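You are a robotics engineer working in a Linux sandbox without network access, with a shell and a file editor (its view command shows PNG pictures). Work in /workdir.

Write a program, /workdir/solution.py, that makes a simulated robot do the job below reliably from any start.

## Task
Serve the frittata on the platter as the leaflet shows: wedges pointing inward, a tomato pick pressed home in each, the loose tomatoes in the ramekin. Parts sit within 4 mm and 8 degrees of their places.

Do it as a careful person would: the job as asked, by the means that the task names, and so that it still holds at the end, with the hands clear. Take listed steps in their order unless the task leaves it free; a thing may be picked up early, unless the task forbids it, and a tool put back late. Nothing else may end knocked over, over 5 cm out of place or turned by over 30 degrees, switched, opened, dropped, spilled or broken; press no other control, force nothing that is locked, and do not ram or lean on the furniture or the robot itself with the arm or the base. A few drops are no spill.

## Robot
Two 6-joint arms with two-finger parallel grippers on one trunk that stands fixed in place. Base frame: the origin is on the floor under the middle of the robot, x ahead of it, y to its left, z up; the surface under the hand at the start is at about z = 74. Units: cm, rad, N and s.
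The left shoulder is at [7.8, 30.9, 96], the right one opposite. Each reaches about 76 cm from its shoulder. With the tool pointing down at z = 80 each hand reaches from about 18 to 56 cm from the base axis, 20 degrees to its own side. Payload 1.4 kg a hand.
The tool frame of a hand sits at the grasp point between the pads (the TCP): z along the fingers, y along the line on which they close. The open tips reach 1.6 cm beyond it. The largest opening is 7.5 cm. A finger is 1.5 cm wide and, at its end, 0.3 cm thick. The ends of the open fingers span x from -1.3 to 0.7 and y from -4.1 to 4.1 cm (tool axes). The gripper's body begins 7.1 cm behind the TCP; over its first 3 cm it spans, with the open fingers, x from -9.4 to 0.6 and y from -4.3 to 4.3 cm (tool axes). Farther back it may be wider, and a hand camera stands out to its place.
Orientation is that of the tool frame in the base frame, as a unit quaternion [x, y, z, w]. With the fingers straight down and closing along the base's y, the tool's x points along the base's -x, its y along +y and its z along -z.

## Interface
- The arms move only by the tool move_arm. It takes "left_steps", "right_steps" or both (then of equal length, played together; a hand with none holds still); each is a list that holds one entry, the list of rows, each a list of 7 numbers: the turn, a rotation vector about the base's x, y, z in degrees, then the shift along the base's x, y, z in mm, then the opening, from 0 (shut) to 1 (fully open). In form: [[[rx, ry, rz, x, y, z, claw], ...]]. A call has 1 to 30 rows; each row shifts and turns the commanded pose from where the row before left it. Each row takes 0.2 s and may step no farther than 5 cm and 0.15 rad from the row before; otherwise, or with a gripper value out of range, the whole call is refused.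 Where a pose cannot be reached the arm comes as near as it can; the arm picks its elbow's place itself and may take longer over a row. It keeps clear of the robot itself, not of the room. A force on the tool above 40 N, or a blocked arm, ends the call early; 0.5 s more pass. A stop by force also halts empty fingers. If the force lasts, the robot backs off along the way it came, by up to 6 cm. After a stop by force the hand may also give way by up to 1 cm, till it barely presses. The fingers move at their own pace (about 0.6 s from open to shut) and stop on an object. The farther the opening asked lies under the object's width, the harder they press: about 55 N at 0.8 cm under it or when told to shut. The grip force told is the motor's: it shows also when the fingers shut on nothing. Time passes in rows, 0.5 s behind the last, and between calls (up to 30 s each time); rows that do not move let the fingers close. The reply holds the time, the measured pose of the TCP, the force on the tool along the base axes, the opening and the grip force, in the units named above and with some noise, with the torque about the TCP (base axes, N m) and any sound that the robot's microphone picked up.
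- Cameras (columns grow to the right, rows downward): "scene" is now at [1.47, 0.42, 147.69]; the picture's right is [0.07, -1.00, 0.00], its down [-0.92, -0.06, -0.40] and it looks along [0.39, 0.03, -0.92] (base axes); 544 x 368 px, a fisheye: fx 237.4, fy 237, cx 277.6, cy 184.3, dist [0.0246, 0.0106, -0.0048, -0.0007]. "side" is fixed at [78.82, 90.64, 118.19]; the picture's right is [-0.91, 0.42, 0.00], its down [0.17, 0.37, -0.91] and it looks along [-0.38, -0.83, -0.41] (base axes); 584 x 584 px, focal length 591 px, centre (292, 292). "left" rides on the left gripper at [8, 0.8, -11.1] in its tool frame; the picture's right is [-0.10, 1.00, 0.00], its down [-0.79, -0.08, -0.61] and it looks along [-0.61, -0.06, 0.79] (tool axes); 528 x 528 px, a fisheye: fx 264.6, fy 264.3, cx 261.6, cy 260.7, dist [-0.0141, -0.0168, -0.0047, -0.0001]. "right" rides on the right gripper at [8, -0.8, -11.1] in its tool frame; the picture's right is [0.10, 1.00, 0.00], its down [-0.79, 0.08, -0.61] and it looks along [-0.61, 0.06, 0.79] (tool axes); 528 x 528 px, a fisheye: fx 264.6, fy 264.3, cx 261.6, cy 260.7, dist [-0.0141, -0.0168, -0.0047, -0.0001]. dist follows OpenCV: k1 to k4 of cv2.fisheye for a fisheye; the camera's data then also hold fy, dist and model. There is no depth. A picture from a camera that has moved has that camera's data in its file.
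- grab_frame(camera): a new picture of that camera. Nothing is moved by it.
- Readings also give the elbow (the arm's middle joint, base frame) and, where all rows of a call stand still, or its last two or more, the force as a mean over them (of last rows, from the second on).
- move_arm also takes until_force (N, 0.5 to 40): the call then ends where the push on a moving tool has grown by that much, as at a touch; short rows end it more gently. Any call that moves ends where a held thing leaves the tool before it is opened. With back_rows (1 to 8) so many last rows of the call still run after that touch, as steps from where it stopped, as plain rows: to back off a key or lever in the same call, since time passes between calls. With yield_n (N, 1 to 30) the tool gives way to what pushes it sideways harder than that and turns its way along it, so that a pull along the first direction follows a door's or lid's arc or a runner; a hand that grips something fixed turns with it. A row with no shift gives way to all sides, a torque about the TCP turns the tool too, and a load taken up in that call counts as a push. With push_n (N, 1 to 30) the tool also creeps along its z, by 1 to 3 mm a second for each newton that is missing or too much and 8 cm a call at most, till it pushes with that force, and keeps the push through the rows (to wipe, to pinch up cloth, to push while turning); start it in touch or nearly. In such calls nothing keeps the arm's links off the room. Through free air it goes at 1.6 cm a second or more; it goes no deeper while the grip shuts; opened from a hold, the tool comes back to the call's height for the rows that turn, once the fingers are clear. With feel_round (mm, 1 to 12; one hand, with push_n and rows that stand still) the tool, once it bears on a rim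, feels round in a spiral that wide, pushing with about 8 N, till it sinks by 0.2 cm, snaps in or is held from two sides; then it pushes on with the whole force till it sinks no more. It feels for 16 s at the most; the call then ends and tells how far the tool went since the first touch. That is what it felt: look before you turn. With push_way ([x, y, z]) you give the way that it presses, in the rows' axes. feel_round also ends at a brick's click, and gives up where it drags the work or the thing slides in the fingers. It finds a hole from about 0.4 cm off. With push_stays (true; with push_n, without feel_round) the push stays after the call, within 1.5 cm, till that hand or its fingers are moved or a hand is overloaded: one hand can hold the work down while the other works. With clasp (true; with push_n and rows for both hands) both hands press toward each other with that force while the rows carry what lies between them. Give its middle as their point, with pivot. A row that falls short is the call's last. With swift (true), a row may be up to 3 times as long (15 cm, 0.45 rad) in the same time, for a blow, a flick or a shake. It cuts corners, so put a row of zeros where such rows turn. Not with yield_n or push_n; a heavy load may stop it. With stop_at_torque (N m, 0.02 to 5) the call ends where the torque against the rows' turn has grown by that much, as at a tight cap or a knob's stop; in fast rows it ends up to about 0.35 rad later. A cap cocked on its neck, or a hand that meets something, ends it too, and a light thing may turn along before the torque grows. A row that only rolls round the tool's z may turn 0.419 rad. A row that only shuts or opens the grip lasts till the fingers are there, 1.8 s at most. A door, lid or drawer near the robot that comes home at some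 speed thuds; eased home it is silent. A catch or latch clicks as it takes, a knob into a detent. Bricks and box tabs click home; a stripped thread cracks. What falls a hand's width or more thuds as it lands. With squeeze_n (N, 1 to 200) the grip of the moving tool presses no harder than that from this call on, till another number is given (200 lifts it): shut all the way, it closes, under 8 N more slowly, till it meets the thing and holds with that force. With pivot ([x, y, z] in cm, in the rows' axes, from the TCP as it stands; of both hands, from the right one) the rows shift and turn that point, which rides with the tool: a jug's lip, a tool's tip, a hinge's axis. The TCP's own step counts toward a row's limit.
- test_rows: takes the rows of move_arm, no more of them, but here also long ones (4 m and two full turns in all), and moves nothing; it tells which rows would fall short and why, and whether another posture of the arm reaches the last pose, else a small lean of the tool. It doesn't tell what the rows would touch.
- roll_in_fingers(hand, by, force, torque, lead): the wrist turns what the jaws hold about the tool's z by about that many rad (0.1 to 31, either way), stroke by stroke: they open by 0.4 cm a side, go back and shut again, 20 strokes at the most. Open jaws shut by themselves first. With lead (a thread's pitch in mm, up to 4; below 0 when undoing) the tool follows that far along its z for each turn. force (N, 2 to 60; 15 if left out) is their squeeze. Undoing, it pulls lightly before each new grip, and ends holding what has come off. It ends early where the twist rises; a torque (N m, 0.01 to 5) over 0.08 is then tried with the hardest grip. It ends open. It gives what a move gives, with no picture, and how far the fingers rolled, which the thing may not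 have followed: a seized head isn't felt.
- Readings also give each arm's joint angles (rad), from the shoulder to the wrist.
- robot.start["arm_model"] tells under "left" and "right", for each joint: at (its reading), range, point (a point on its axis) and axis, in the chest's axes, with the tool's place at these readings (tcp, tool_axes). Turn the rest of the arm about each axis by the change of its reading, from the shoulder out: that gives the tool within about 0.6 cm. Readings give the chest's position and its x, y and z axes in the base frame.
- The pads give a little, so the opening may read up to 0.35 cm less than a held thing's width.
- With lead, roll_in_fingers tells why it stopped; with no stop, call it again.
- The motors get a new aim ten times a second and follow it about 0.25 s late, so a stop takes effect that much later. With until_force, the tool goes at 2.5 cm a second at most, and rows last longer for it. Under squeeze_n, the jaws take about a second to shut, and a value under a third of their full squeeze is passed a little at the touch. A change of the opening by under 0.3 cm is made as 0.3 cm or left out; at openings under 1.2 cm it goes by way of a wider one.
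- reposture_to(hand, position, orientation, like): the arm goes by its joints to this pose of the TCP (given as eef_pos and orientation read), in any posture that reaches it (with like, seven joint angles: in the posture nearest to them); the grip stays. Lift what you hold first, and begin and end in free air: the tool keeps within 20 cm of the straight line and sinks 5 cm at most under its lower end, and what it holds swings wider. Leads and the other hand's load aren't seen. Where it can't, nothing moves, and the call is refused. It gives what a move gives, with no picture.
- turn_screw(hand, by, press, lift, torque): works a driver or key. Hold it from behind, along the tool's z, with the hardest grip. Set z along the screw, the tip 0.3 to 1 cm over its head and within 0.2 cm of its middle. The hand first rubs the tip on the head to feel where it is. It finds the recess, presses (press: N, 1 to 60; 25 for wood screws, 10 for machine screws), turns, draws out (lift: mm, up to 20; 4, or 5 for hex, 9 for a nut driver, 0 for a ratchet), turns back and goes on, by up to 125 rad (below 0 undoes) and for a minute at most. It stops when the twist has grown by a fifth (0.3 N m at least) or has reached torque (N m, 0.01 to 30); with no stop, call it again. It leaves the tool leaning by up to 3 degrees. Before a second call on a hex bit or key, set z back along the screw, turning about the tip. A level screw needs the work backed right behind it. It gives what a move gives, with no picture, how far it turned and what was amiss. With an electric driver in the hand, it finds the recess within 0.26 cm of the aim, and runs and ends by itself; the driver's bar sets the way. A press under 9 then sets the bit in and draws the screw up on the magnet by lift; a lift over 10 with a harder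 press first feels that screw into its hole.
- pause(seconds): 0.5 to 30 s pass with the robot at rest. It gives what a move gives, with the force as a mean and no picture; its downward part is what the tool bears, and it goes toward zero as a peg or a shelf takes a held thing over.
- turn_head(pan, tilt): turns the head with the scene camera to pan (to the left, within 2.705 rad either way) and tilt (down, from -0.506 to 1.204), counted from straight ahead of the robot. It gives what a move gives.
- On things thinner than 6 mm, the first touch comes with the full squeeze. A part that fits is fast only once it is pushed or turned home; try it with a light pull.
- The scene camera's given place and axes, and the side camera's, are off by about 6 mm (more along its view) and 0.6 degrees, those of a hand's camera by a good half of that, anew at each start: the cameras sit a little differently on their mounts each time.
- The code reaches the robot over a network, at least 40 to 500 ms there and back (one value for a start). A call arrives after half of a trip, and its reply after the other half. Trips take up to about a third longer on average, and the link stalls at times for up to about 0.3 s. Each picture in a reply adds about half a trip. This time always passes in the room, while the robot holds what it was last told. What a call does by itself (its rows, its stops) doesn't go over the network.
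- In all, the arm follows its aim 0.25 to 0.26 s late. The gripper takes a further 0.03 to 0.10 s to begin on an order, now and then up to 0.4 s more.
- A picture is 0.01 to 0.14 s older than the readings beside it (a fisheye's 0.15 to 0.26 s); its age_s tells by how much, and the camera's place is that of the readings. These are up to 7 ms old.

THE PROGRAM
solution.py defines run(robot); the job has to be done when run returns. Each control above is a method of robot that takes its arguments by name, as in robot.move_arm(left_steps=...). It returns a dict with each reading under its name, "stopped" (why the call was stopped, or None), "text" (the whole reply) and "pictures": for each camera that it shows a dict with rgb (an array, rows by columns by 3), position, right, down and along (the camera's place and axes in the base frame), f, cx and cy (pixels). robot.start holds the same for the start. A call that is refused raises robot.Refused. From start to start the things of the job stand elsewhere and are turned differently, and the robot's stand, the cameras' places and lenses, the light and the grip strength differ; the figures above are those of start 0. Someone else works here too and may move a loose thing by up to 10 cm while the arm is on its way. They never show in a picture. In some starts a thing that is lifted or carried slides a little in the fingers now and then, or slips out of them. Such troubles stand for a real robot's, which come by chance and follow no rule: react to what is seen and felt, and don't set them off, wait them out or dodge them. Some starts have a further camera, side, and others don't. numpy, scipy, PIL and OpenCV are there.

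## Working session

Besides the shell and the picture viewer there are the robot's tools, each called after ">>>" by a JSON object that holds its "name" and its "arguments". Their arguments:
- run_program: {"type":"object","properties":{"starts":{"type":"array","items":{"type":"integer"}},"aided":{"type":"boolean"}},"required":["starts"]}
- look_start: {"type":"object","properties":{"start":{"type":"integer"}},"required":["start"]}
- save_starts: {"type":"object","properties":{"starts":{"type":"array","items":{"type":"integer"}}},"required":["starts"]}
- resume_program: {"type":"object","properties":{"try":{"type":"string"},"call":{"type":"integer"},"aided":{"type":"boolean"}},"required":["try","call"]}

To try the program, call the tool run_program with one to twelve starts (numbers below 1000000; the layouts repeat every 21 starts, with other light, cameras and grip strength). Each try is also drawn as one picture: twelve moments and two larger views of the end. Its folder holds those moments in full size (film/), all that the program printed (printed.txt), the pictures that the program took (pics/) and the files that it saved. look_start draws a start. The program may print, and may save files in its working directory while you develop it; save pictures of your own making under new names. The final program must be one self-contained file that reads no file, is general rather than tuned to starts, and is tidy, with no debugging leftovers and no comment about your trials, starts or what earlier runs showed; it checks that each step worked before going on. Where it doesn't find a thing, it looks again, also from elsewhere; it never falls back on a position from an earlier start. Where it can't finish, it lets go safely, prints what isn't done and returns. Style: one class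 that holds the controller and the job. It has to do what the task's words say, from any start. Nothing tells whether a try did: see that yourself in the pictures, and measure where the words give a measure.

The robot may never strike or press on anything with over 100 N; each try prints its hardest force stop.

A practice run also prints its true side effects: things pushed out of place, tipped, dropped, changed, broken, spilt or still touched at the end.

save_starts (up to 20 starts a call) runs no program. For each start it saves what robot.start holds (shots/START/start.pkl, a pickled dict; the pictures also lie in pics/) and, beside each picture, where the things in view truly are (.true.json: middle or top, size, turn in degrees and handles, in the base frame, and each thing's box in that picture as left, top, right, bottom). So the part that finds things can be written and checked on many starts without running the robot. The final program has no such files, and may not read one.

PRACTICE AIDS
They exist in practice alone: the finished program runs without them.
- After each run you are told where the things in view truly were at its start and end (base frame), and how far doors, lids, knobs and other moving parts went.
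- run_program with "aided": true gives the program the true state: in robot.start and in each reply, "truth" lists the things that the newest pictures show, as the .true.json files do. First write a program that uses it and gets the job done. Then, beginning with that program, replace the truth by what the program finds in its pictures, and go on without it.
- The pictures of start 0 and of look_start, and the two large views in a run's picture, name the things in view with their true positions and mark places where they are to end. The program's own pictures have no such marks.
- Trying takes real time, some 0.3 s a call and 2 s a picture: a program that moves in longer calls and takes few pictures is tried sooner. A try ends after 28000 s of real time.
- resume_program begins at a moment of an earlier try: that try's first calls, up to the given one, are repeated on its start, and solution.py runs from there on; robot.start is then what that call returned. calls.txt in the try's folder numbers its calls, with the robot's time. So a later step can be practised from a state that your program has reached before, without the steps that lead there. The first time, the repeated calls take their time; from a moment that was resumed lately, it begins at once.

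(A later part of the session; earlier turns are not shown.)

View /workdir/v/a.png

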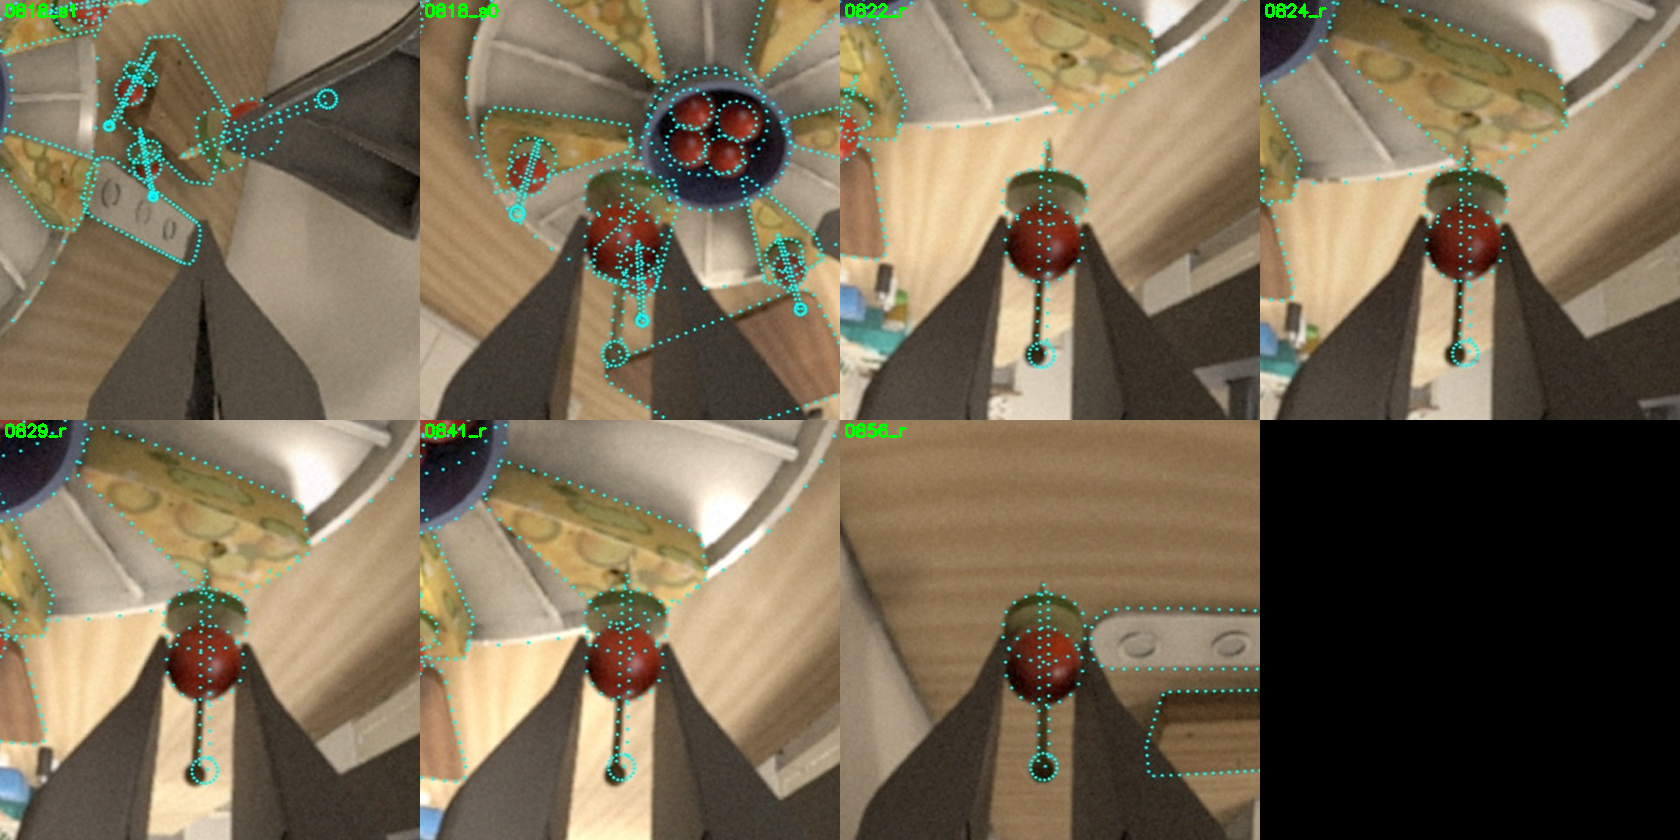

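```bash
cd /workdir; wc -l src/*; cat src/a_geometry.py src/b_views.py
```

```text
   417 src/a_geometry.py
   253 src/b_views.py
   256 src/b_wfind.py
    90 src/c_room.py
   413 src/d_plan.py
   210 src/e_motion.py
   147 src/f_look.py
   204 src/g_handle.py
   211 src/h_job.py
     4 src/z_run.py
  2205 total
"""Serves the frittata as the leaflet shows it.

The hands' cameras survey the table, and the same pictures calibrate the arms. The far side of the
platter is out of reach, so a hand draws it nearer first. The ramekin, the tomatoes, the wedges and
the picks then go onto it in the leaflet's order.
Lengths are in cm, angles in rad, forces in N; a pose is a 4 x 4 matrix in the base frame.
"""
import itertools
import re
from collections import Counter
from types import SimpleNamespace as Record

import cv2
import numpy as np
from scipy import ndimage
from scipy.spatial import ConvexHull
from scipy.spatial.transform import Rotation

HANDS = ("left", "right")
TABLE = 74.0
UP = np.array([0.0, 0.0, 1.0])
DOWNWARD = np.diag([-1.0, 1.0, -1.0])
SECTOR = np.pi / 3
deg = np.radians


# ---------------------------------------------------------------- geometry

def norm(v):
    return np.linalg.norm(v, axis=-1)


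def unit(v):
    return np.asarray(v, float) / (norm(v)[..., None] + 1e-12)


def wrap(angle, period=2 * np.pi):
    return (angle + period / 2) % period - period / 2


def heading(v):
    return np.arctan2(v[..., 1], v[..., 0])


def polar(angle):
    return np.stack([np.cos(angle), np.sin(angle), np.zeros_like(angle)], -1)


def about(axis, angle):
    """Rotation matrices about one of the coordinate axes."""
    out = np.zeros(np.shape(angle) + (3, 3))
    i, j = (axis + 1) % 3, (axis + 2) % 3
    out[..., axis, axis] = 1
    out[..., i, i] = out[..., j, j] = np.cos(angle)
    out[..., j, i] = np.sin(angle)
    out[..., i, j] = -np.sin(angle)
    return out


def turn(vector):
    return Rotation.from_rotvec(vector).as_matrix()


def turn_between(a, b):
    """The least rotation that takes direction a to direction b."""
    return turn(unit(np.cross(a, b)) * np.arccos(np.clip(unit(a) @ unit(b), -1, 1)))


def pose(rotation, position):
    out = np.zeros(np.broadcast_shapes(np.shape(rotation)[:-2], np.shape(position)[:-1]) + (4, 4))
    out[..., :3, :3], out[..., :3, 3], out[..., 3, 3] = rotation, position, 1
    return out


def rot(frame):
    return frame[..., :3, :3]


def pos(frame):
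    return frame[..., :3, 3]


def inverse(frame):
    back = np.swapaxes(rot(frame), -1, -2)
    return pose(back, -(back @ frame[..., :3, 3:])[..., 0])


def apply(frame, points):
    """Points of a frame, given in its parent; many frames take a list of points each."""
    offset = pos(frame) if np.ndim(points) == 1 or frame.ndim == 2 else pos(frame)[..., None, :]
    return np.asarray(points, float) @ np.swapaxes(rot(frame), -1, -2) + offset


def shifted(frame, by):
    return pose(rot(frame), pos(frame) + by)


def nudged(frame, twist):
    """The frame turned about its origin by twist[:3] and shifted by twist[3:]."""
    return pose(turn(twist[:3]) @ rot(frame), pos(frame) + twist[3:])


def twist_to(a, b):
    return np.r_[Rotation.from_matrix(rot(b) @ rot(a).T).as_rotvec(), pos(b) - pos(a)]


def placed(rotation, local, point):
    """Poses with these rotations that bring their own point `local` to `point`."""
    return pose(rotation, point - (rotation @ np.asarray(local, float)[..., None])[..., 0])


def grid(*axes):
    return [a.ravel() for a in np.meshgrid(*axes, indexing="ij")]


def tool_rotation(yaw, bank, tilt):
    """Fingers down; tilt leans them away from the camera, bank lifts one finger over the other."""
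    return about(2, yaw) @ about(0, bank) @ about(1, -np.asarray(tilt)) @ DOWNWARD


def backed(tool, height):
    """The tool drawn back between its fingers' faces, as steeply as can be."""
    closing = tool[..., :3, 1]
    return shifted(tool, height * unit(UP - closing * closing[..., 2:]))


def eased(count):
    t = np.arange(1, count + 1) / count
    return 1 - (1 - t) ** 2 * (1 + 2 * t)


def steady(count):
    steps = np.minimum(np.arange(1, count + 1), np.arange(count, 0, -1)).clip(0, 8)
    return np.cumsum(steps) / steps.sum()


# ---------------------------------------------------------------- arms

STIFFNESS = np.array([80.0, 80.0, 80.0, 10.0, 10.0, 10.0])
FULL_GAP = 7.5
# How an arm departs from its readings: joint offsets, sag per N m, play, the camera's seat, the base's place.
FLAW_MEAN = np.r_[0, -5, -3, -10, 0, 0, 0, 0.85, -0.15, 6, 0, 7, -2, [0] * 14] / 1e3
FLAW_SPREAD = np.r_[8, 8, 8, 35, 30, 30, 0.1, 0.5, 0.6, 3, 8, 5, 1, [0.4] * 5, [5] * 3, [300] * 3, [3000] * 3] / 1e3
# How far a joint trails its command, in mrad: constant, friction, load, friction under load.
LAG_MEAN = np.array([[0, 8, 0, 0], [-2, 10.5, -0.4, 2.4], [-3, 11, 0, 1.5], [0, 19, 0, 3], [0, 19, 0, 0], [0, 16, 0, 0]])
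LAG_SPREAD = np.array([2, 3, 0.3, 0.4] * 6)
# At rest only the turntable keeps some of its drive, which holds it to one side of its play.
REST_DRIVE = np.array([0.35, 0, 0, 0, 0, 0])
# How well the commanded pose is known after the robot has set it to the measured one, in (mm, mrad) squared.
OFFSET_DOUBT = np.diag([2.0, 2, 2, 6, 6, 6]) ** 2
# By how much a joint misses a small step, as it sticks and slips.
JITTER = np.array([1.2, 4, 5, 4, 3, 3]) / 1e3


def read_arm(start, hand):
    """The arm's dimensions and limits: a turntable, three parallel joints, a side joint and a roll."""
    model, used = start["arm_model"][hand], [0, 1, 3, 4, 5, 6]
    chest = np.round(start["chest position"], 1)
    point, axis, at = (np.array(model[key], float)[used] for key in ("point", "axis", "at"))
    point += chest
    tool, outward = np.array(model["tool_axes"]).T, np.cross(axis[1], UP)
    sign = np.sign([axis[0, 2], 1, 1, 1, axis[4] @ outward, -axis[5] @ tool[:, 2]])
    forearm = point[3] - point[2]
    bend = at[1] + at[2] - np.arctan2(forearm @ outward, forearm[2])
    zero = np.array([0, 0, bend, -bend, np.pi / 2, 0])
    reach = np.linalg.lstsq(np.c_[axis[4], -axis[5]], point[5] - point[4], rcond=None)[0][0]
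    wrist = point[4] + reach * axis[4]
    limits = (np.array(model["range"])[used] - zero[:, None]) * sign[:, None]
    arm = Record(name=hand, base=np.r_[point[0, :2], point[1, 2]], flaws=FLAW_MEAN, slack=np.zeros(6),
                 low=limits.min(1), high=limits.max(1),
                 links=[(point[1] - point[0]) @ outward, norm(point[2] - point[1]), norm(forearm), norm(wrist - point[3])],
                 tcp=(np.array(model["tcp"]) + chest - wrist) @ tool)
    # Whatever the flaws are, together they leave the fingertips within millimetres of their reading at the start.
    q = (at - zero) * sign
    lever = 100 * jacobian(arm, q)[:3]
    drift = np.hstack([lever, lever * joint_loads(arm, q), np.zeros((3, 12)), np.eye(3)])
    arm.flaws = arm.flaw_mean = np.r_[FLAW_MEAN[:24], -drift @ FLAW_MEAN]
    arm.flaw_hold = np.diag(FLAW_SPREAD ** -2) + drift.T @ drift / 0.3 ** 2
    return arm


def skeleton(arm, q):
    """Shoulder, elbow, end of the forearm, wrist and the tool's pose."""
    outward, pitch = polar(q[..., 0]), np.cumsum(q[..., 1:4], -1)
    joints = [arm.base + arm.flaws[24:] + arm.links[0] * outward]
    for i in range(3):
        along = np.sin(pitch[..., i, None]) * outward + np.cos(pitch[..., i, None]) * UP
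        joints.append(joints[-1] + arm.links[i + 1] * along)
    rotation = (about(2, q[..., 0]) @ about(1, pitch[..., 2] - np.pi) @ about(0, q[..., 4])
                @ about(2, q[..., 5]) @ DOWNWARD)
    return (*joints, pose(rotation, joints[-1] + rotation @ arm.tcp))


def tool_pose(arm, q):
    return skeleton(arm, q)[-1]


def joint_angles(arm, tool):
    wrist = pos(tool) - rot(tool) @ arm.tcp - arm.base - arm.flaws[24:]
    yaw = heading(wrist)
    m = about(2, -yaw) @ rot(tool) @ DOWNWARD
    pitch = np.arctan2(m[..., 0, 2], m[..., 2, 2]) + np.pi
    offset, upper, fore, link = arm.links
    x = norm(wrist[..., :2]) - offset - link * np.sin(pitch)
    z = wrist[..., 2] - link * np.cos(pitch)
    elbow = np.arccos(np.clip((x * x + z * z - upper ** 2 - fore ** 2) / (2 * upper * fore), -1, 1))
    shoulder = np.arctan2(x, z) - np.arctan2(fore * np.sin(elbow), upper + fore * np.cos(elbow))
    return np.stack([yaw, shoulder, elbow, pitch - shoulder - elbow, -np.arcsin(np.clip(m[..., 1, 2], -1, 1)),
                     np.arctan2(m[..., 1, 0], m[..., 1, 1])], -1)


def read_angles(arm, tool):
    """The joint angles that belong to a pose as the robot reports it."""
    return joint_angles(arm, shifted(tool, arm.flaws[24:]))


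def joint_room(arm, q):
    """How far the joints are from their stops and the elbow from being stretched; below 0 is too near."""
    return np.minimum(np.minimum(q - arm.low, arm.high - q).min(-1) - 0.09, q[..., 2] - 0.28)


def joint_loads(arm, q):
    """The torque of gravity on each joint, in N m."""
    shoulder, elbow, end, wrist, tool = skeleton(arm, q)
    centres = np.array([(shoulder + elbow) / 2, (elbow + end) / 2, (end + wrist) / 2, wrist + rot(tool) @ [0.3, 0, 5.5]])
    weights = np.outer([1.3, 1.0, 0.45, 0.9], -0.0981 * UP)
    across = polar(q[0] + np.pi / 2)
    side = about(2, q[0]) @ about(1, q[1:4].sum() - np.pi)[:, 0]
    hinges = [(shoulder, across, 0), (elbow, across, 1), (end, across, 2), (wrist, side, 3), (wrist, -tool[:3, 2], 3)]
    return np.array([0] + [np.cross(centres[i:] - at, weights[i:]).sum(0) @ axis for at, axis, i in hinges])


def joint_flaws(flaws, loads, way):
    """True joint angles less their readings."""
    return flaws[:6] + flaws[6:12] * loads + flaws[12:18] * way


def jacobian(arm, q, point=(0, 0, 0)):
    """Per joint: the shift of a point of the tool in m, then the tool's turn in its own axes."""
    here, there = tool_pose(arm, q), tool_pose(arm, q + 1e-4 * np.eye(6))
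    shift = (apply(there, point) - apply(here, point)) / 100
    return np.hstack([shift, Rotation.from_matrix(rot(here).T @ rot(there)).as_rotvec()]).T * 1e4


def trim(arm, q, goal, point):
    """A small step toward a pose, judged at a point of the tool, by only those joints that are worth their jitter."""
    tool, weights = tool_pose(arm, q), np.array([1, 1, 0.5, 3, 3, 3])
    lack = weights * np.r_[apply(goal, point) - apply(tool, point), twist_to(tool, goal)[:3] @ rot(tool)]
    levers = (weights * [100, 100, 100, 1, 1, 1])[:, None] * jacobian(arm, q, point)
    choices = np.array(list(itertools.product((0, 1), repeat=6)))
    steps = np.linalg.pinv(levers * choices[:, None]) @ lack
    return steps[np.argmin(norm(lack - steps @ levers.T) ** 2 + choices @ (norm(levers.T) * JITTER) ** 2 + norm(steps) ** 2)]


def lag_terms(arm, q, way):
    """What the trailing of the joints is linear in: their friction, and an offset of the commanded pose."""
    loads, terms = joint_loads(arm, q), np.zeros((6, 30))
    for j in range(6):
        terms[j, 4 * j:4 * j + 4] = 1, way[j], loads[j], way[j] * abs(loads[j])
    jac = jacobian(arm, q)
    terms[:, 24:] = np.linalg.solve(jac.T @ jac + 1e-4 * np.eye(6), jac.T)
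    return terms


def command_for(arm, reading, drive):
    """The command under which the joints stand at a reading, driven by these shares of their friction."""
    return reading + lag_terms(arm, reading, drive) @ arm.lag / 1e3


# ---------------------------------------------------------------- shapes

def ring(radius, z, count=32):
    return radius * polar(np.arange(count) * 2 * np.pi / count) + z * UP


def convex(points, tint=None, radius=None, hollow=False):
    """A convex part; one with a tint is looked for in pictures, one with a radius is a ball."""
    points = np.asarray(points, float)
    middle = points.mean(0)
    return Record(points=points, tint=tint, radius=radius, hollow=hollow, middle=middle, size=norm(points - middle).max(),
                  planes=np.unique(ConvexHull(points).equations.round(4), axis=0))


def ball(radius, tint=None, at=0.0):
    rings = [ring(radius * np.cos(a), radius * np.sin(a), 10) for a in deg([-75, -45, -15, 15, 45, 75])]
    return convex(at + np.vstack(rings), tint, radius)


def prism(corners, bottom, top, tint=None):
    return convex([[x, y, z] for z in (bottom, top) for x, y in corners], tint)


def dish(low_radius, bottom, high_radius, top, tint, count):
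    return convex(np.vstack([ring(low_radius, bottom, count), ring(high_radius, top, count)]), tint, hollow=True)


def slab(length, width, height, corner, tint):
    arcs = [(np.sign(np.cos(a)) * (length / 2 - corner) + corner * np.cos(a), np.sign(np.sin(a)) * (width / 2 - corner) + corner * np.sin(a))
            for a in deg(np.add.outer([0, 90, 180, 270], [1, 30, 60, 89]).ravel())]
    return prism(arcs, 0, height, tint)


def pick_parts(at):
    """A tomato, the green slice under it, the stick and its knob."""
    return [ball(1.17, "red", at), convex(at + np.vstack([ring(1.33, -1.82), ring(1.33, -1.28)]), "green"),
            convex(at + np.vstack([ring(0.14, 3.3, 6), ring(0.14, -2.9, 6), PICK_TIP])), ball(0.35, None, at + 3.37 * UP)]


RIM = 14.71
FLOOR = 0.8
WEDGE_PLACE = 9.08
# Half of a wedge's outline, at mid height and at its faces; the edges between are rounded off.
WEDGE_OUTLINE = np.array([[(-4.32, 0.05), (-4.18, 0.235), (3.85, 2.485), (4.02, 2.39), (4.27, 1.2), (4.36, 0)],
                          [(-4.23, 0.01), (-4.13, 0.15), (3.8, 2.4), (3.94, 2.34), (4.18, 1.2), (4.27, 0)]])
HOLE = np.array([1.35, 0.0, 1.3])
PICK_TIP = np.array([0.0, 0.0, -3.85])
PICK_SEAT = HOLE + 1.85 * UP
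SHAPES = {
    "platter": [dish(13.85, 0.2, RIM, 1.63, "white", 120), dish(3.72, FLOOR, 3.72, 1.3, None, 32)],
    "board": [slab(23.6, 22.6, 1.2, 2.0, "brown")],
    "holder": [slab(8.8, 15.0, 2.5, 0.6, "brown")],
    "tray": [slab(4.8, 21.8, 0.6, 1.6, "white")],
    "ramekin": [dish(3.5, 0.07, 4.3, 3.34, "blue", 48)],
    "tomato": [ball(1.17, "red")],
    "wedge": [convex([(x, side * y, z) for i, z in ((1, -1.24), (0, -1.15), (0, 1.18), (1, 1.27))
                      for x, y in WEDGE_OUTLINE[i] for side in (1, -1)], "egg")],
    "pick": pick_parts(0.0),
}
PIERCED_WEDGE = SHAPES["wedge"] + pick_parts(PICK_SEAT)
# Hollow things as lines in their section (radius, height, radius, height, half thickness).
SECTIONS = {"platter": [(0, 0.4, 13.5, 0.4, 0.35), (13.8, 0.3, 14.35, 1.2, 0.38), (3.88, 0.4, 3.88, 1.0, 0.2)],
            "ramekin": [(0, 0.2, 3.2, 0.2, 0.2), (3.2, 0.2, 4.1, 3.2, 0.2)]}

# A finger from its tip backward: z, front edge, back edge, thickness.
FINGER = np.array([[1.6, 0.55, 0.0, 0.3], [0.9, 0.62, -0.7, 0.38], [0.0, 0.7, -1.7, 0.5], [-0.8, 0.75, -2.55, 0.7],
                   [-2.0, 0.8, -3.9, 1.25], [-3.5, 0.9, -5.5, 1.95], [-5.0, 1.0, -8.5, 2.6], [-6.5, 1.0, -9.0, 2.6]])
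FINGER_PARTS = [(side, convex([[x, side * y, z] for z, front, back, thick in rows for x in (front, back) for y in (0, thick)]))
                for side in (1, -1) for rows in (FINGER[:4], FINGER[3:6], FINGER[5:] * [1, 1, 0.6, 1])]
FINGER_EDGES = np.array([[np.interp(-z, -FINGER[:, 0], FINGER[:, i]), 0, z] for i in (1, 2) for z in np.arange(1.6, -2.5, -0.1)])
< truncated lines 352-410 >
...span @ span), 0, 1), span)) - thick)
        if thing.kind == "platter":
            aside = flat[:, 0] * np.sin(wrap(heading(local), SECTOR))
            out.append(norm(np.c_[aside, flat[:, 0] - np.clip(flat[:, 0], 4, 14), np.maximum(flat[:, 1] - 0.95, 0)]) - 0.25)
        return np.min(out, 0)
    return np.min([norm(local - part.middle) - part.radius if part.radius
                   else (local @ part.planes[:, :3].T + part.planes[:, 3]).max(1) for part in thing.parts], 0)


def parts_of(things):
    return [(part, thing.pose) for thing in things for part in thing.parts]


def corners(thing):
    return np.vstack([part.points for part in thing.parts])


def pierced(thing):
    return len(thing.parts) == len(PIERCED_WEDGE)



# ---------------------------------------------------------------- pictures

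# A pixel is described by how yellow, how red and how bright it is; a tint is a direction in that space.
TINTS = {"red": (0, 1, 0), "egg": (1, -1.5, 0), "green": (0.4, -1, 0), "blue": (-1, 0, -0.2), "white": (-1, 0, 0),
         "brown": (0, 4, -0.1)}
# By how much a tint must exceed the table's to count at all, and to count in full.
RAMPS = {"red": (0.3, 0.6), "egg": (0.08, 0.25), "green": (0.04, 0.14), "blue": (0.5, 0.65), "white": (0.06, 0.18),
         "brown": (0.05, 0.3)}
LENS_CIRCLE = 272
JOINT_SLACK = 0.0025


def camera_pose(picture):
    axes = np.array([picture[key] for key in ("right", "down", "along")]).T
    return pose(Rotation.from_matrix(axes).as_matrix(), picture["position"])


def make_view(picture, arm, other):
    """A picture of a hand's camera, with its colours, its place and how far the robot lets it see."""
    red, green, blue = cv2.split(np.log(cv2.GaussianBlur(picture["rgb"].astype(np.float32), (0, 0), 0.7) + 4))
    view = Record(arm=arm, rgb=picture["rgb"], colour=cv2.merge([(red + green) / 2 - blue, red - green, (red + green + blue) / 3]),
                  focal=np.array([picture["f"], picture["fy"]]), centre=np.array([picture["cx"], picture["cy"]]),
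                  dist=picture["dist"], reading=read_angles(arm, camera_pose(picture) @ inverse(arm.seat)),
                  way=arm.way, slack=np.zeros(6))
    view.loads = joint_loads(arm, view.reading)
    view.tool, view.eye = mounted(view, arm.flaws)
    height, width = view.rgb.shape[:2]
    pixels = np.stack(np.meshgrid(np.arange(1, width, 2.0), np.arange(1, height, 2.0)), -1)
    rays = rays_of(view, pixels.reshape(-1, 2))
    depth = np.where(norm(pixels - view.centre).ravel() < LENS_CIRCLE, np.inf, 0)
    for part, frame in hand_parts(view.tool, arm.gap) + hand_parts(true_pose(other), other.gap):
        depth = np.minimum(depth, entry(part, frame, pos(view.eye), rays, 0.2))
    mount = apply(true_pose(other), [[2, 0, -12], [8, 0, -12]]), (3, 3)
    for spheres in (link_spheres(arm, view.reading), link_spheres(other, true_angles(other)), mount):
        for centre, radius in zip(*spheres):
            depth = np.minimum(depth, ball_entry(centre - pos(view.eye), radius + 0.5, rays))
    view.depth = np.pad(depth.reshape(pixels.shape[:2])[2:-2, 2:-2], 2).astype(np.float32)
    return view


def mounted(view, flaws):
    """The poses of the tool and of the camera, had the arm these flaws."""
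    tool = tool_pose(view.arm, view.reading + joint_flaws(flaws, view.loads, view.way) + view.slack)
    tool = shifted(tool, flaws[24:] - view.arm.flaws[24:])
    return tool, tool @ view.arm.seat @ pose(turn(flaws[18:21]), flaws[21:24])


def lens(view, angle):
    return 1 + np.polyval([*view.dist[::-1], 0], angle ** 2)


def project(view, points):
    local = (points - pos(view.eye)) @ rot(view.eye)
    aside = norm(local[..., :2]) + 1e-9
    angle = np.arctan2(aside, local[..., 2])
    return local[..., :2] * (angle * lens(view, np.minimum(angle, 1.2)) / aside)[..., None] * view.focal + view.centre


def rays_of(view, pixels):
    flat = (pixels - view.centre) / view.focal
    angle = bent = norm(flat)
    for _ in range(4):
        angle = bent / lens(view, np.minimum(angle, 1.2))
    return np.c_[unit(flat) * np.sin(angle)[:, None], np.cos(angle)] @ rot(view.eye).T


def sample(image, pixels, mode=cv2.INTER_LINEAR):
    """The image's values at any array of pixels."""
    count = pixels.size // 2
    rows = np.resize((pixels - 0.5).astype(np.float32), (count // 512 + 1, 512, 2))
    values = cv2.remap(image, rows, None, mode, borderMode=cv2.BORDER_REPLICATE)
    return values.reshape(-1, *image.shape[2:])[:count].reshape(pixels.shape[:-1] + image.shape[2:]).astype(np.float32)


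def ball_entry(centre, radius, rays):
    along = rays @ centre
    inside = radius ** 2 - centre @ centre + along ** 2
    return np.where((inside > 0) & (along > 0), along - np.sqrt(np.abs(inside)), np.inf)


def entry(part, frame, eye, rays, pad=0.0):
    """How far rays from the eye go until they enter the part."""
    eye, rays = apply(inverse(frame), eye), rays @ rot(frame)
    if part.radius:
        return ball_entry(part.middle - eye, part.radius + pad, rays)
    out = np.full(len(rays), np.inf)
    aside = part.middle - eye
    near = norm(np.cross(rays, aside)) < part.size + pad + 0.5
    slope = rays[near] @ part.planes[:, :3].T + 1e-9
    cut = -(part.planes[:, :3] @ eye + part.planes[:, 3] - pad) / slope
    first, last = np.where(slope < 0, cut, 0).max(1, initial=0), np.where(slope > 0, cut, np.inf).min(1, initial=np.inf)
    through_opening = part.hollow & (np.abs(eye[2] + first * rays[near, 2] - part.points[:, 2].max() - pad) < 0.01)
    out[near] = np.where(first < last, np.where(through_opening, last, first), np.inf)
    return out


def in_sight(view, points, blockers=(), pad=0.03):
    """The pixels of points, and which of the points neither the robot nor a blocking part hides."""
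    pixels, away = project(view, points), points - pos(view.eye)
    seen = sample(view.depth, pixels / 2, cv2.INTER_NEAREST) > norm(away)
    for part, frame in blockers:
        if seen.any():
            seen[seen] = entry(part, frame, pos(view.eye), unit(away[seen]), pad) > norm(away[seen])
    return pixels, seen


def outline(part, eye):
    """Points on the part's silhouette as seen from the eye, with their tangents."""
    count = int(np.clip(14 * part.size + 20, 36, 130))
    ahead = unit(part.middle - eye)
    right = unit(np.cross(ahead, [0.3, 0.5, 0.8]))
    down = np.cross(ahead, right)
    if part.radius:
        sine, circle = min(part.radius / norm(part.middle - eye), 1), ring(1, 0, count)[:, :2]
        return (part.middle + part.radius * (np.sqrt(1 - sine ** 2) * circle @ [right, down] - sine * ahead),
                circle @ [down, -right])
    away = part.points - eye
    flat = away @ np.c_[right, down] / np.maximum(away @ ahead, 0.01)[:, None]
    hull = part.points[cv2.convexHull(flat.astype(np.float32), returnPoints=False)[:, 0]]
    sides = np.roll(hull, -1, 0) - hull
    ends = np.r_[0, np.cumsum(norm(unit(hull + sides - eye) - unit(hull - eye)))]
    spots = (np.arange(count) + 0.5) / count * ends[-1]
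    k = np.searchsorted(ends, spots) - 1
    return hull[k] + sides[k] * ((spots - ends[k]) / np.diff(ends)[k])[:, None], unit(sides[k])


def peaks(responses, steps):
    """Where each row has its maximum, between samples, and how high that is."""
    i, rows = np.clip(responses.argmax(1), 1, len(steps) - 2), np.arange(len(responses))
    before, top, after = responses[rows, i - 1], responses[rows, i], responses[rows, i + 1]
    return steps[i] + np.clip((before - after) / np.minimum(2 * (before - 2 * top + after), -1e-9), -1, 1) * (steps[1] - steps[0]), top


def shade(view, tint, pixels):
    """How strongly pixels show a tint, with no heed to shades that lie far beyond its range."""
    low, high = RAMPS[tint]
    return np.clip((sample(view.colour, pixels) - view.arm.table) @ TINTS[tint], 2 * low - high, 2 * high - low)


def find_edges(view, tint, pixels, normals, width):
    """Along each normal: the offset at which the tint ends, and how sharply it does."""
    steps = np.arange(-2.5 * width - 2, 2.5 * width + 2.01, 0.5)
    lines = pixels[:, None] + steps[:, None] * normals[:, None]
    lines = lines + np.array([-1, 0, 1])[:, None, None, None] * (normals[:, None, ::-1] * [1, -1])
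    shades, rgb = shade(view, tint, lines).mean(0), sample(view.rgb, lines).mean(0)
    drop = np.pad(shades[:, :-6] - shades[:, 6:], ((0, 0), (3, 3)))
    rough, strength = peaks(drop * np.exp(-0.5 * (steps / (1.5 * width)) ** 2), steps)
    change = np.pad(norm(rgb[:, :-4] - rgb[:, 4:]), ((0, 0), (2, 2)))
    return peaks(change * np.exp(-0.5 * ((steps - rough[:, None]) / 1.5) ** 2), steps)[0], strength


def best_shift(view, pieces, reach):
    """The shift in the picture, within reach, that lays the pieces of an outline best on the edges of their tints."""
    shifts = np.stack(grid(*[np.arange(-reach, reach + 1, 2.0)] * 2), -1)
    drop = np.hstack([shade(view, tint, pixels + shifts[:, None] - 3 * normals) - shade(view, tint, pixels + shifts[:, None] + 3 * normals)
                      for _, pixels, normals, tint in pieces])
    return shifts[np.argmax(np.clip(drop, -0.3, 0.3).mean(1) - 0.03 * (norm(shifts) / reach) ** 2)]


def trace(view, thing, width, others=(), reach=0):
    """The visible outline of a thing: its own points, where the picture shows them, the normals, the contrast."""
    eye, own = apply(inverse(thing.pose), pos(view.eye)), [part for part in thing.parts if part.tint]
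    pieces = []
    for part in own:
        points, tangents = outline(part, eye)
        spot = unit(apply(thing.pose, part.middle) - pos(view.eye))
        blockers = [(other, thing.pose) for other in own if other is not part]
        for other, frame in others:
            away = apply(frame, other.middle) - pos(view.eye)
            if norm(np.cross(away, spot)) < other.size + part.size * norm(away) / norm(part.middle - eye) + 0.5:
                blockers.append((other, frame))
        pixels, seen = in_sight(view, apply(thing.pose, points), blockers, 0.025 * width)
        normals = unit(project(view, apply(thing.pose, points + 0.02 * tangents)) - pixels)[:, ::-1] * [1, -1]
        normals *= np.sign((normals * (pixels - project(view, apply(thing.pose, part.middle)))).sum(1))[:, None]
        if seen.any():
            pieces.append((points[seen], pixels[seen], normals[seen], part.tint))
    if sum(len(piece[0]) for piece in pieces) < 10:
        return None
    points, pixels, normals = (np.concatenate([piece[i] for piece in pieces]) for i in range(3))
    shift = best_shift(view, pieces, reach) if reach else 0
    offsets, strength = np.hstack([find_edges(view, tint, at + shift, out, width) for _, at, out, tint in pieces])
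    return Record(view=view, thing=thing, points=points, pixels=pixels + shift + offsets[:, None] * normals,
                  normals=normals, strength=strength)


def misses(sighting):
    """By how many pixels the outline misses the edges, and how that changes as its points move."""
    points = apply(sighting.thing.pose, sighting.points)
    errors = ((project(sighting.view, points + np.vstack([[0, 0, 0], 1e-3 * np.eye(3)])[:, None]) - sighting.pixels) * sighting.normals).sum(-1)
    return errors[0], points, (errors[1:] - errors[0]).T * 1e3


def on_edge(sighting):
    errors, _, slopes = misses(sighting)
    return (np.abs(errors) < 0.9 + 0.04 * norm(slopes)) & (sighting.strength > 0.08)


def adjust(views, things, widths, others=(), reach=0, arms=()):
    """Fits the poses of things to their outlines in the views; given arms, it fits their flaws as well.

    Each thing is held to thing.anchor with thing.hold, a weight matrix on its twist. It gets thing.due,
    the number of its outline's points in sight, thing.shown, those that lie on an edge, their share, thing.match,
    and thing.sides, the number of views that bear it out.
    """
    spans = [slice(6 * i, 6 * i + 6) for i in range(len(things))]
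    first = 6 * len(things)
    flaw_spans = {arm.name: np.arange(27) + first + 27 * i for i, arm in enumerate(arms)}
    slack_spans = [np.arange(6) + first + 27 * len(arms) + 6 * i for i in range(len(views) if arms else 0)]
    size = first + 27 * len(arms) + 6 * len(slack_spans)
    for width in widths:
        sightings = [(i, j, trace(view, thing, width, parts_of([t for t in [*things, *others] if t is not thing]), reach))
                     for i, view in enumerate(views) for j, thing in enumerate(things)]
        sightings = [entry for entry in sightings if entry[2]]
        for loose in (8, 3, 1.5, 1, 1) if reach else (2, 1, 1):
            normal, pull = 1e-6 * np.eye(size), np.zeros(size)
            for thing, span in zip(things, spans):
                normal[span, span] += thing.hold
                pull[span] -= thing.hold @ twist_to(thing.anchor, thing.pose)
            for arm in arms:
                span = flaw_spans[arm.name]
                normal[np.ix_(span, span)] += arm.flaw_hold
                pull[span] -= arm.flaw_hold @ (arm.flaws - arm.flaw_mean)
            levers = []
            for view, span in zip(views, slack_spans):
                normal[span, span] += JOINT_SLACK ** -2
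                pull[span] -= view.slack / JOINT_SLACK ** 2
                lever = np.array([twist_to(view.eye, mounted(view, view.arm.flaws + step)[1]) for step in 1e-5 * np.eye(27)]).T * 1e5
                levers.append(np.hstack([lever, lever[:, :6]]))
            for i, j, sighting in sightings:
                errors, points, slopes = misses(sighting)
                terms, index = np.hstack([np.cross(points - pos(things[j].pose), slopes), slopes]), np.r_[spans[j]]
                if arms:
                    terms = np.hstack([terms, -np.hstack([np.cross(points - pos(views[i].eye), slopes), slopes]) @ levers[i]])
                    index = np.r_[index, flaw_spans[views[i].arm.name], slack_spans[i]]
                weights = np.clip(sighting.strength / 0.15, 0, 1) / (1 + (errors / (0.6 * width * loose)) ** 2) / width ** 2
                normal[np.ix_(index, index)] += terms.T @ (terms * weights[:, None])
                pull[index] -= terms.T @ (weights * errors)
            step = np.linalg.solve(normal, pull)
            for thing, span in zip(things, spans):
                thing.pose = nudged(thing.pose, step[span])
            for arm in arms:
                arm.flaws = arm.flaws + step[flaw_spans[arm.name]]
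            for view, span in zip(views, slack_spans):
                view.slack = view.slack + step[span]
                view.tool, view.eye = mounted(view, view.arm.flaws)
        reach = 0
    for thing in things:
        hits = [on_edge(sighting) for _, _, sighting in sightings if sighting.thing is thing]
        thing.shown, thing.due = sum(hit.sum() for hit in hits), sum(len(hit) for hit in hits)
        thing.match, thing.sides = thing.shown / max(thing.due, 1), sum(hit.sum() > 9 and hit.mean() > 0.5 for hit in hits)
    return sightings
```

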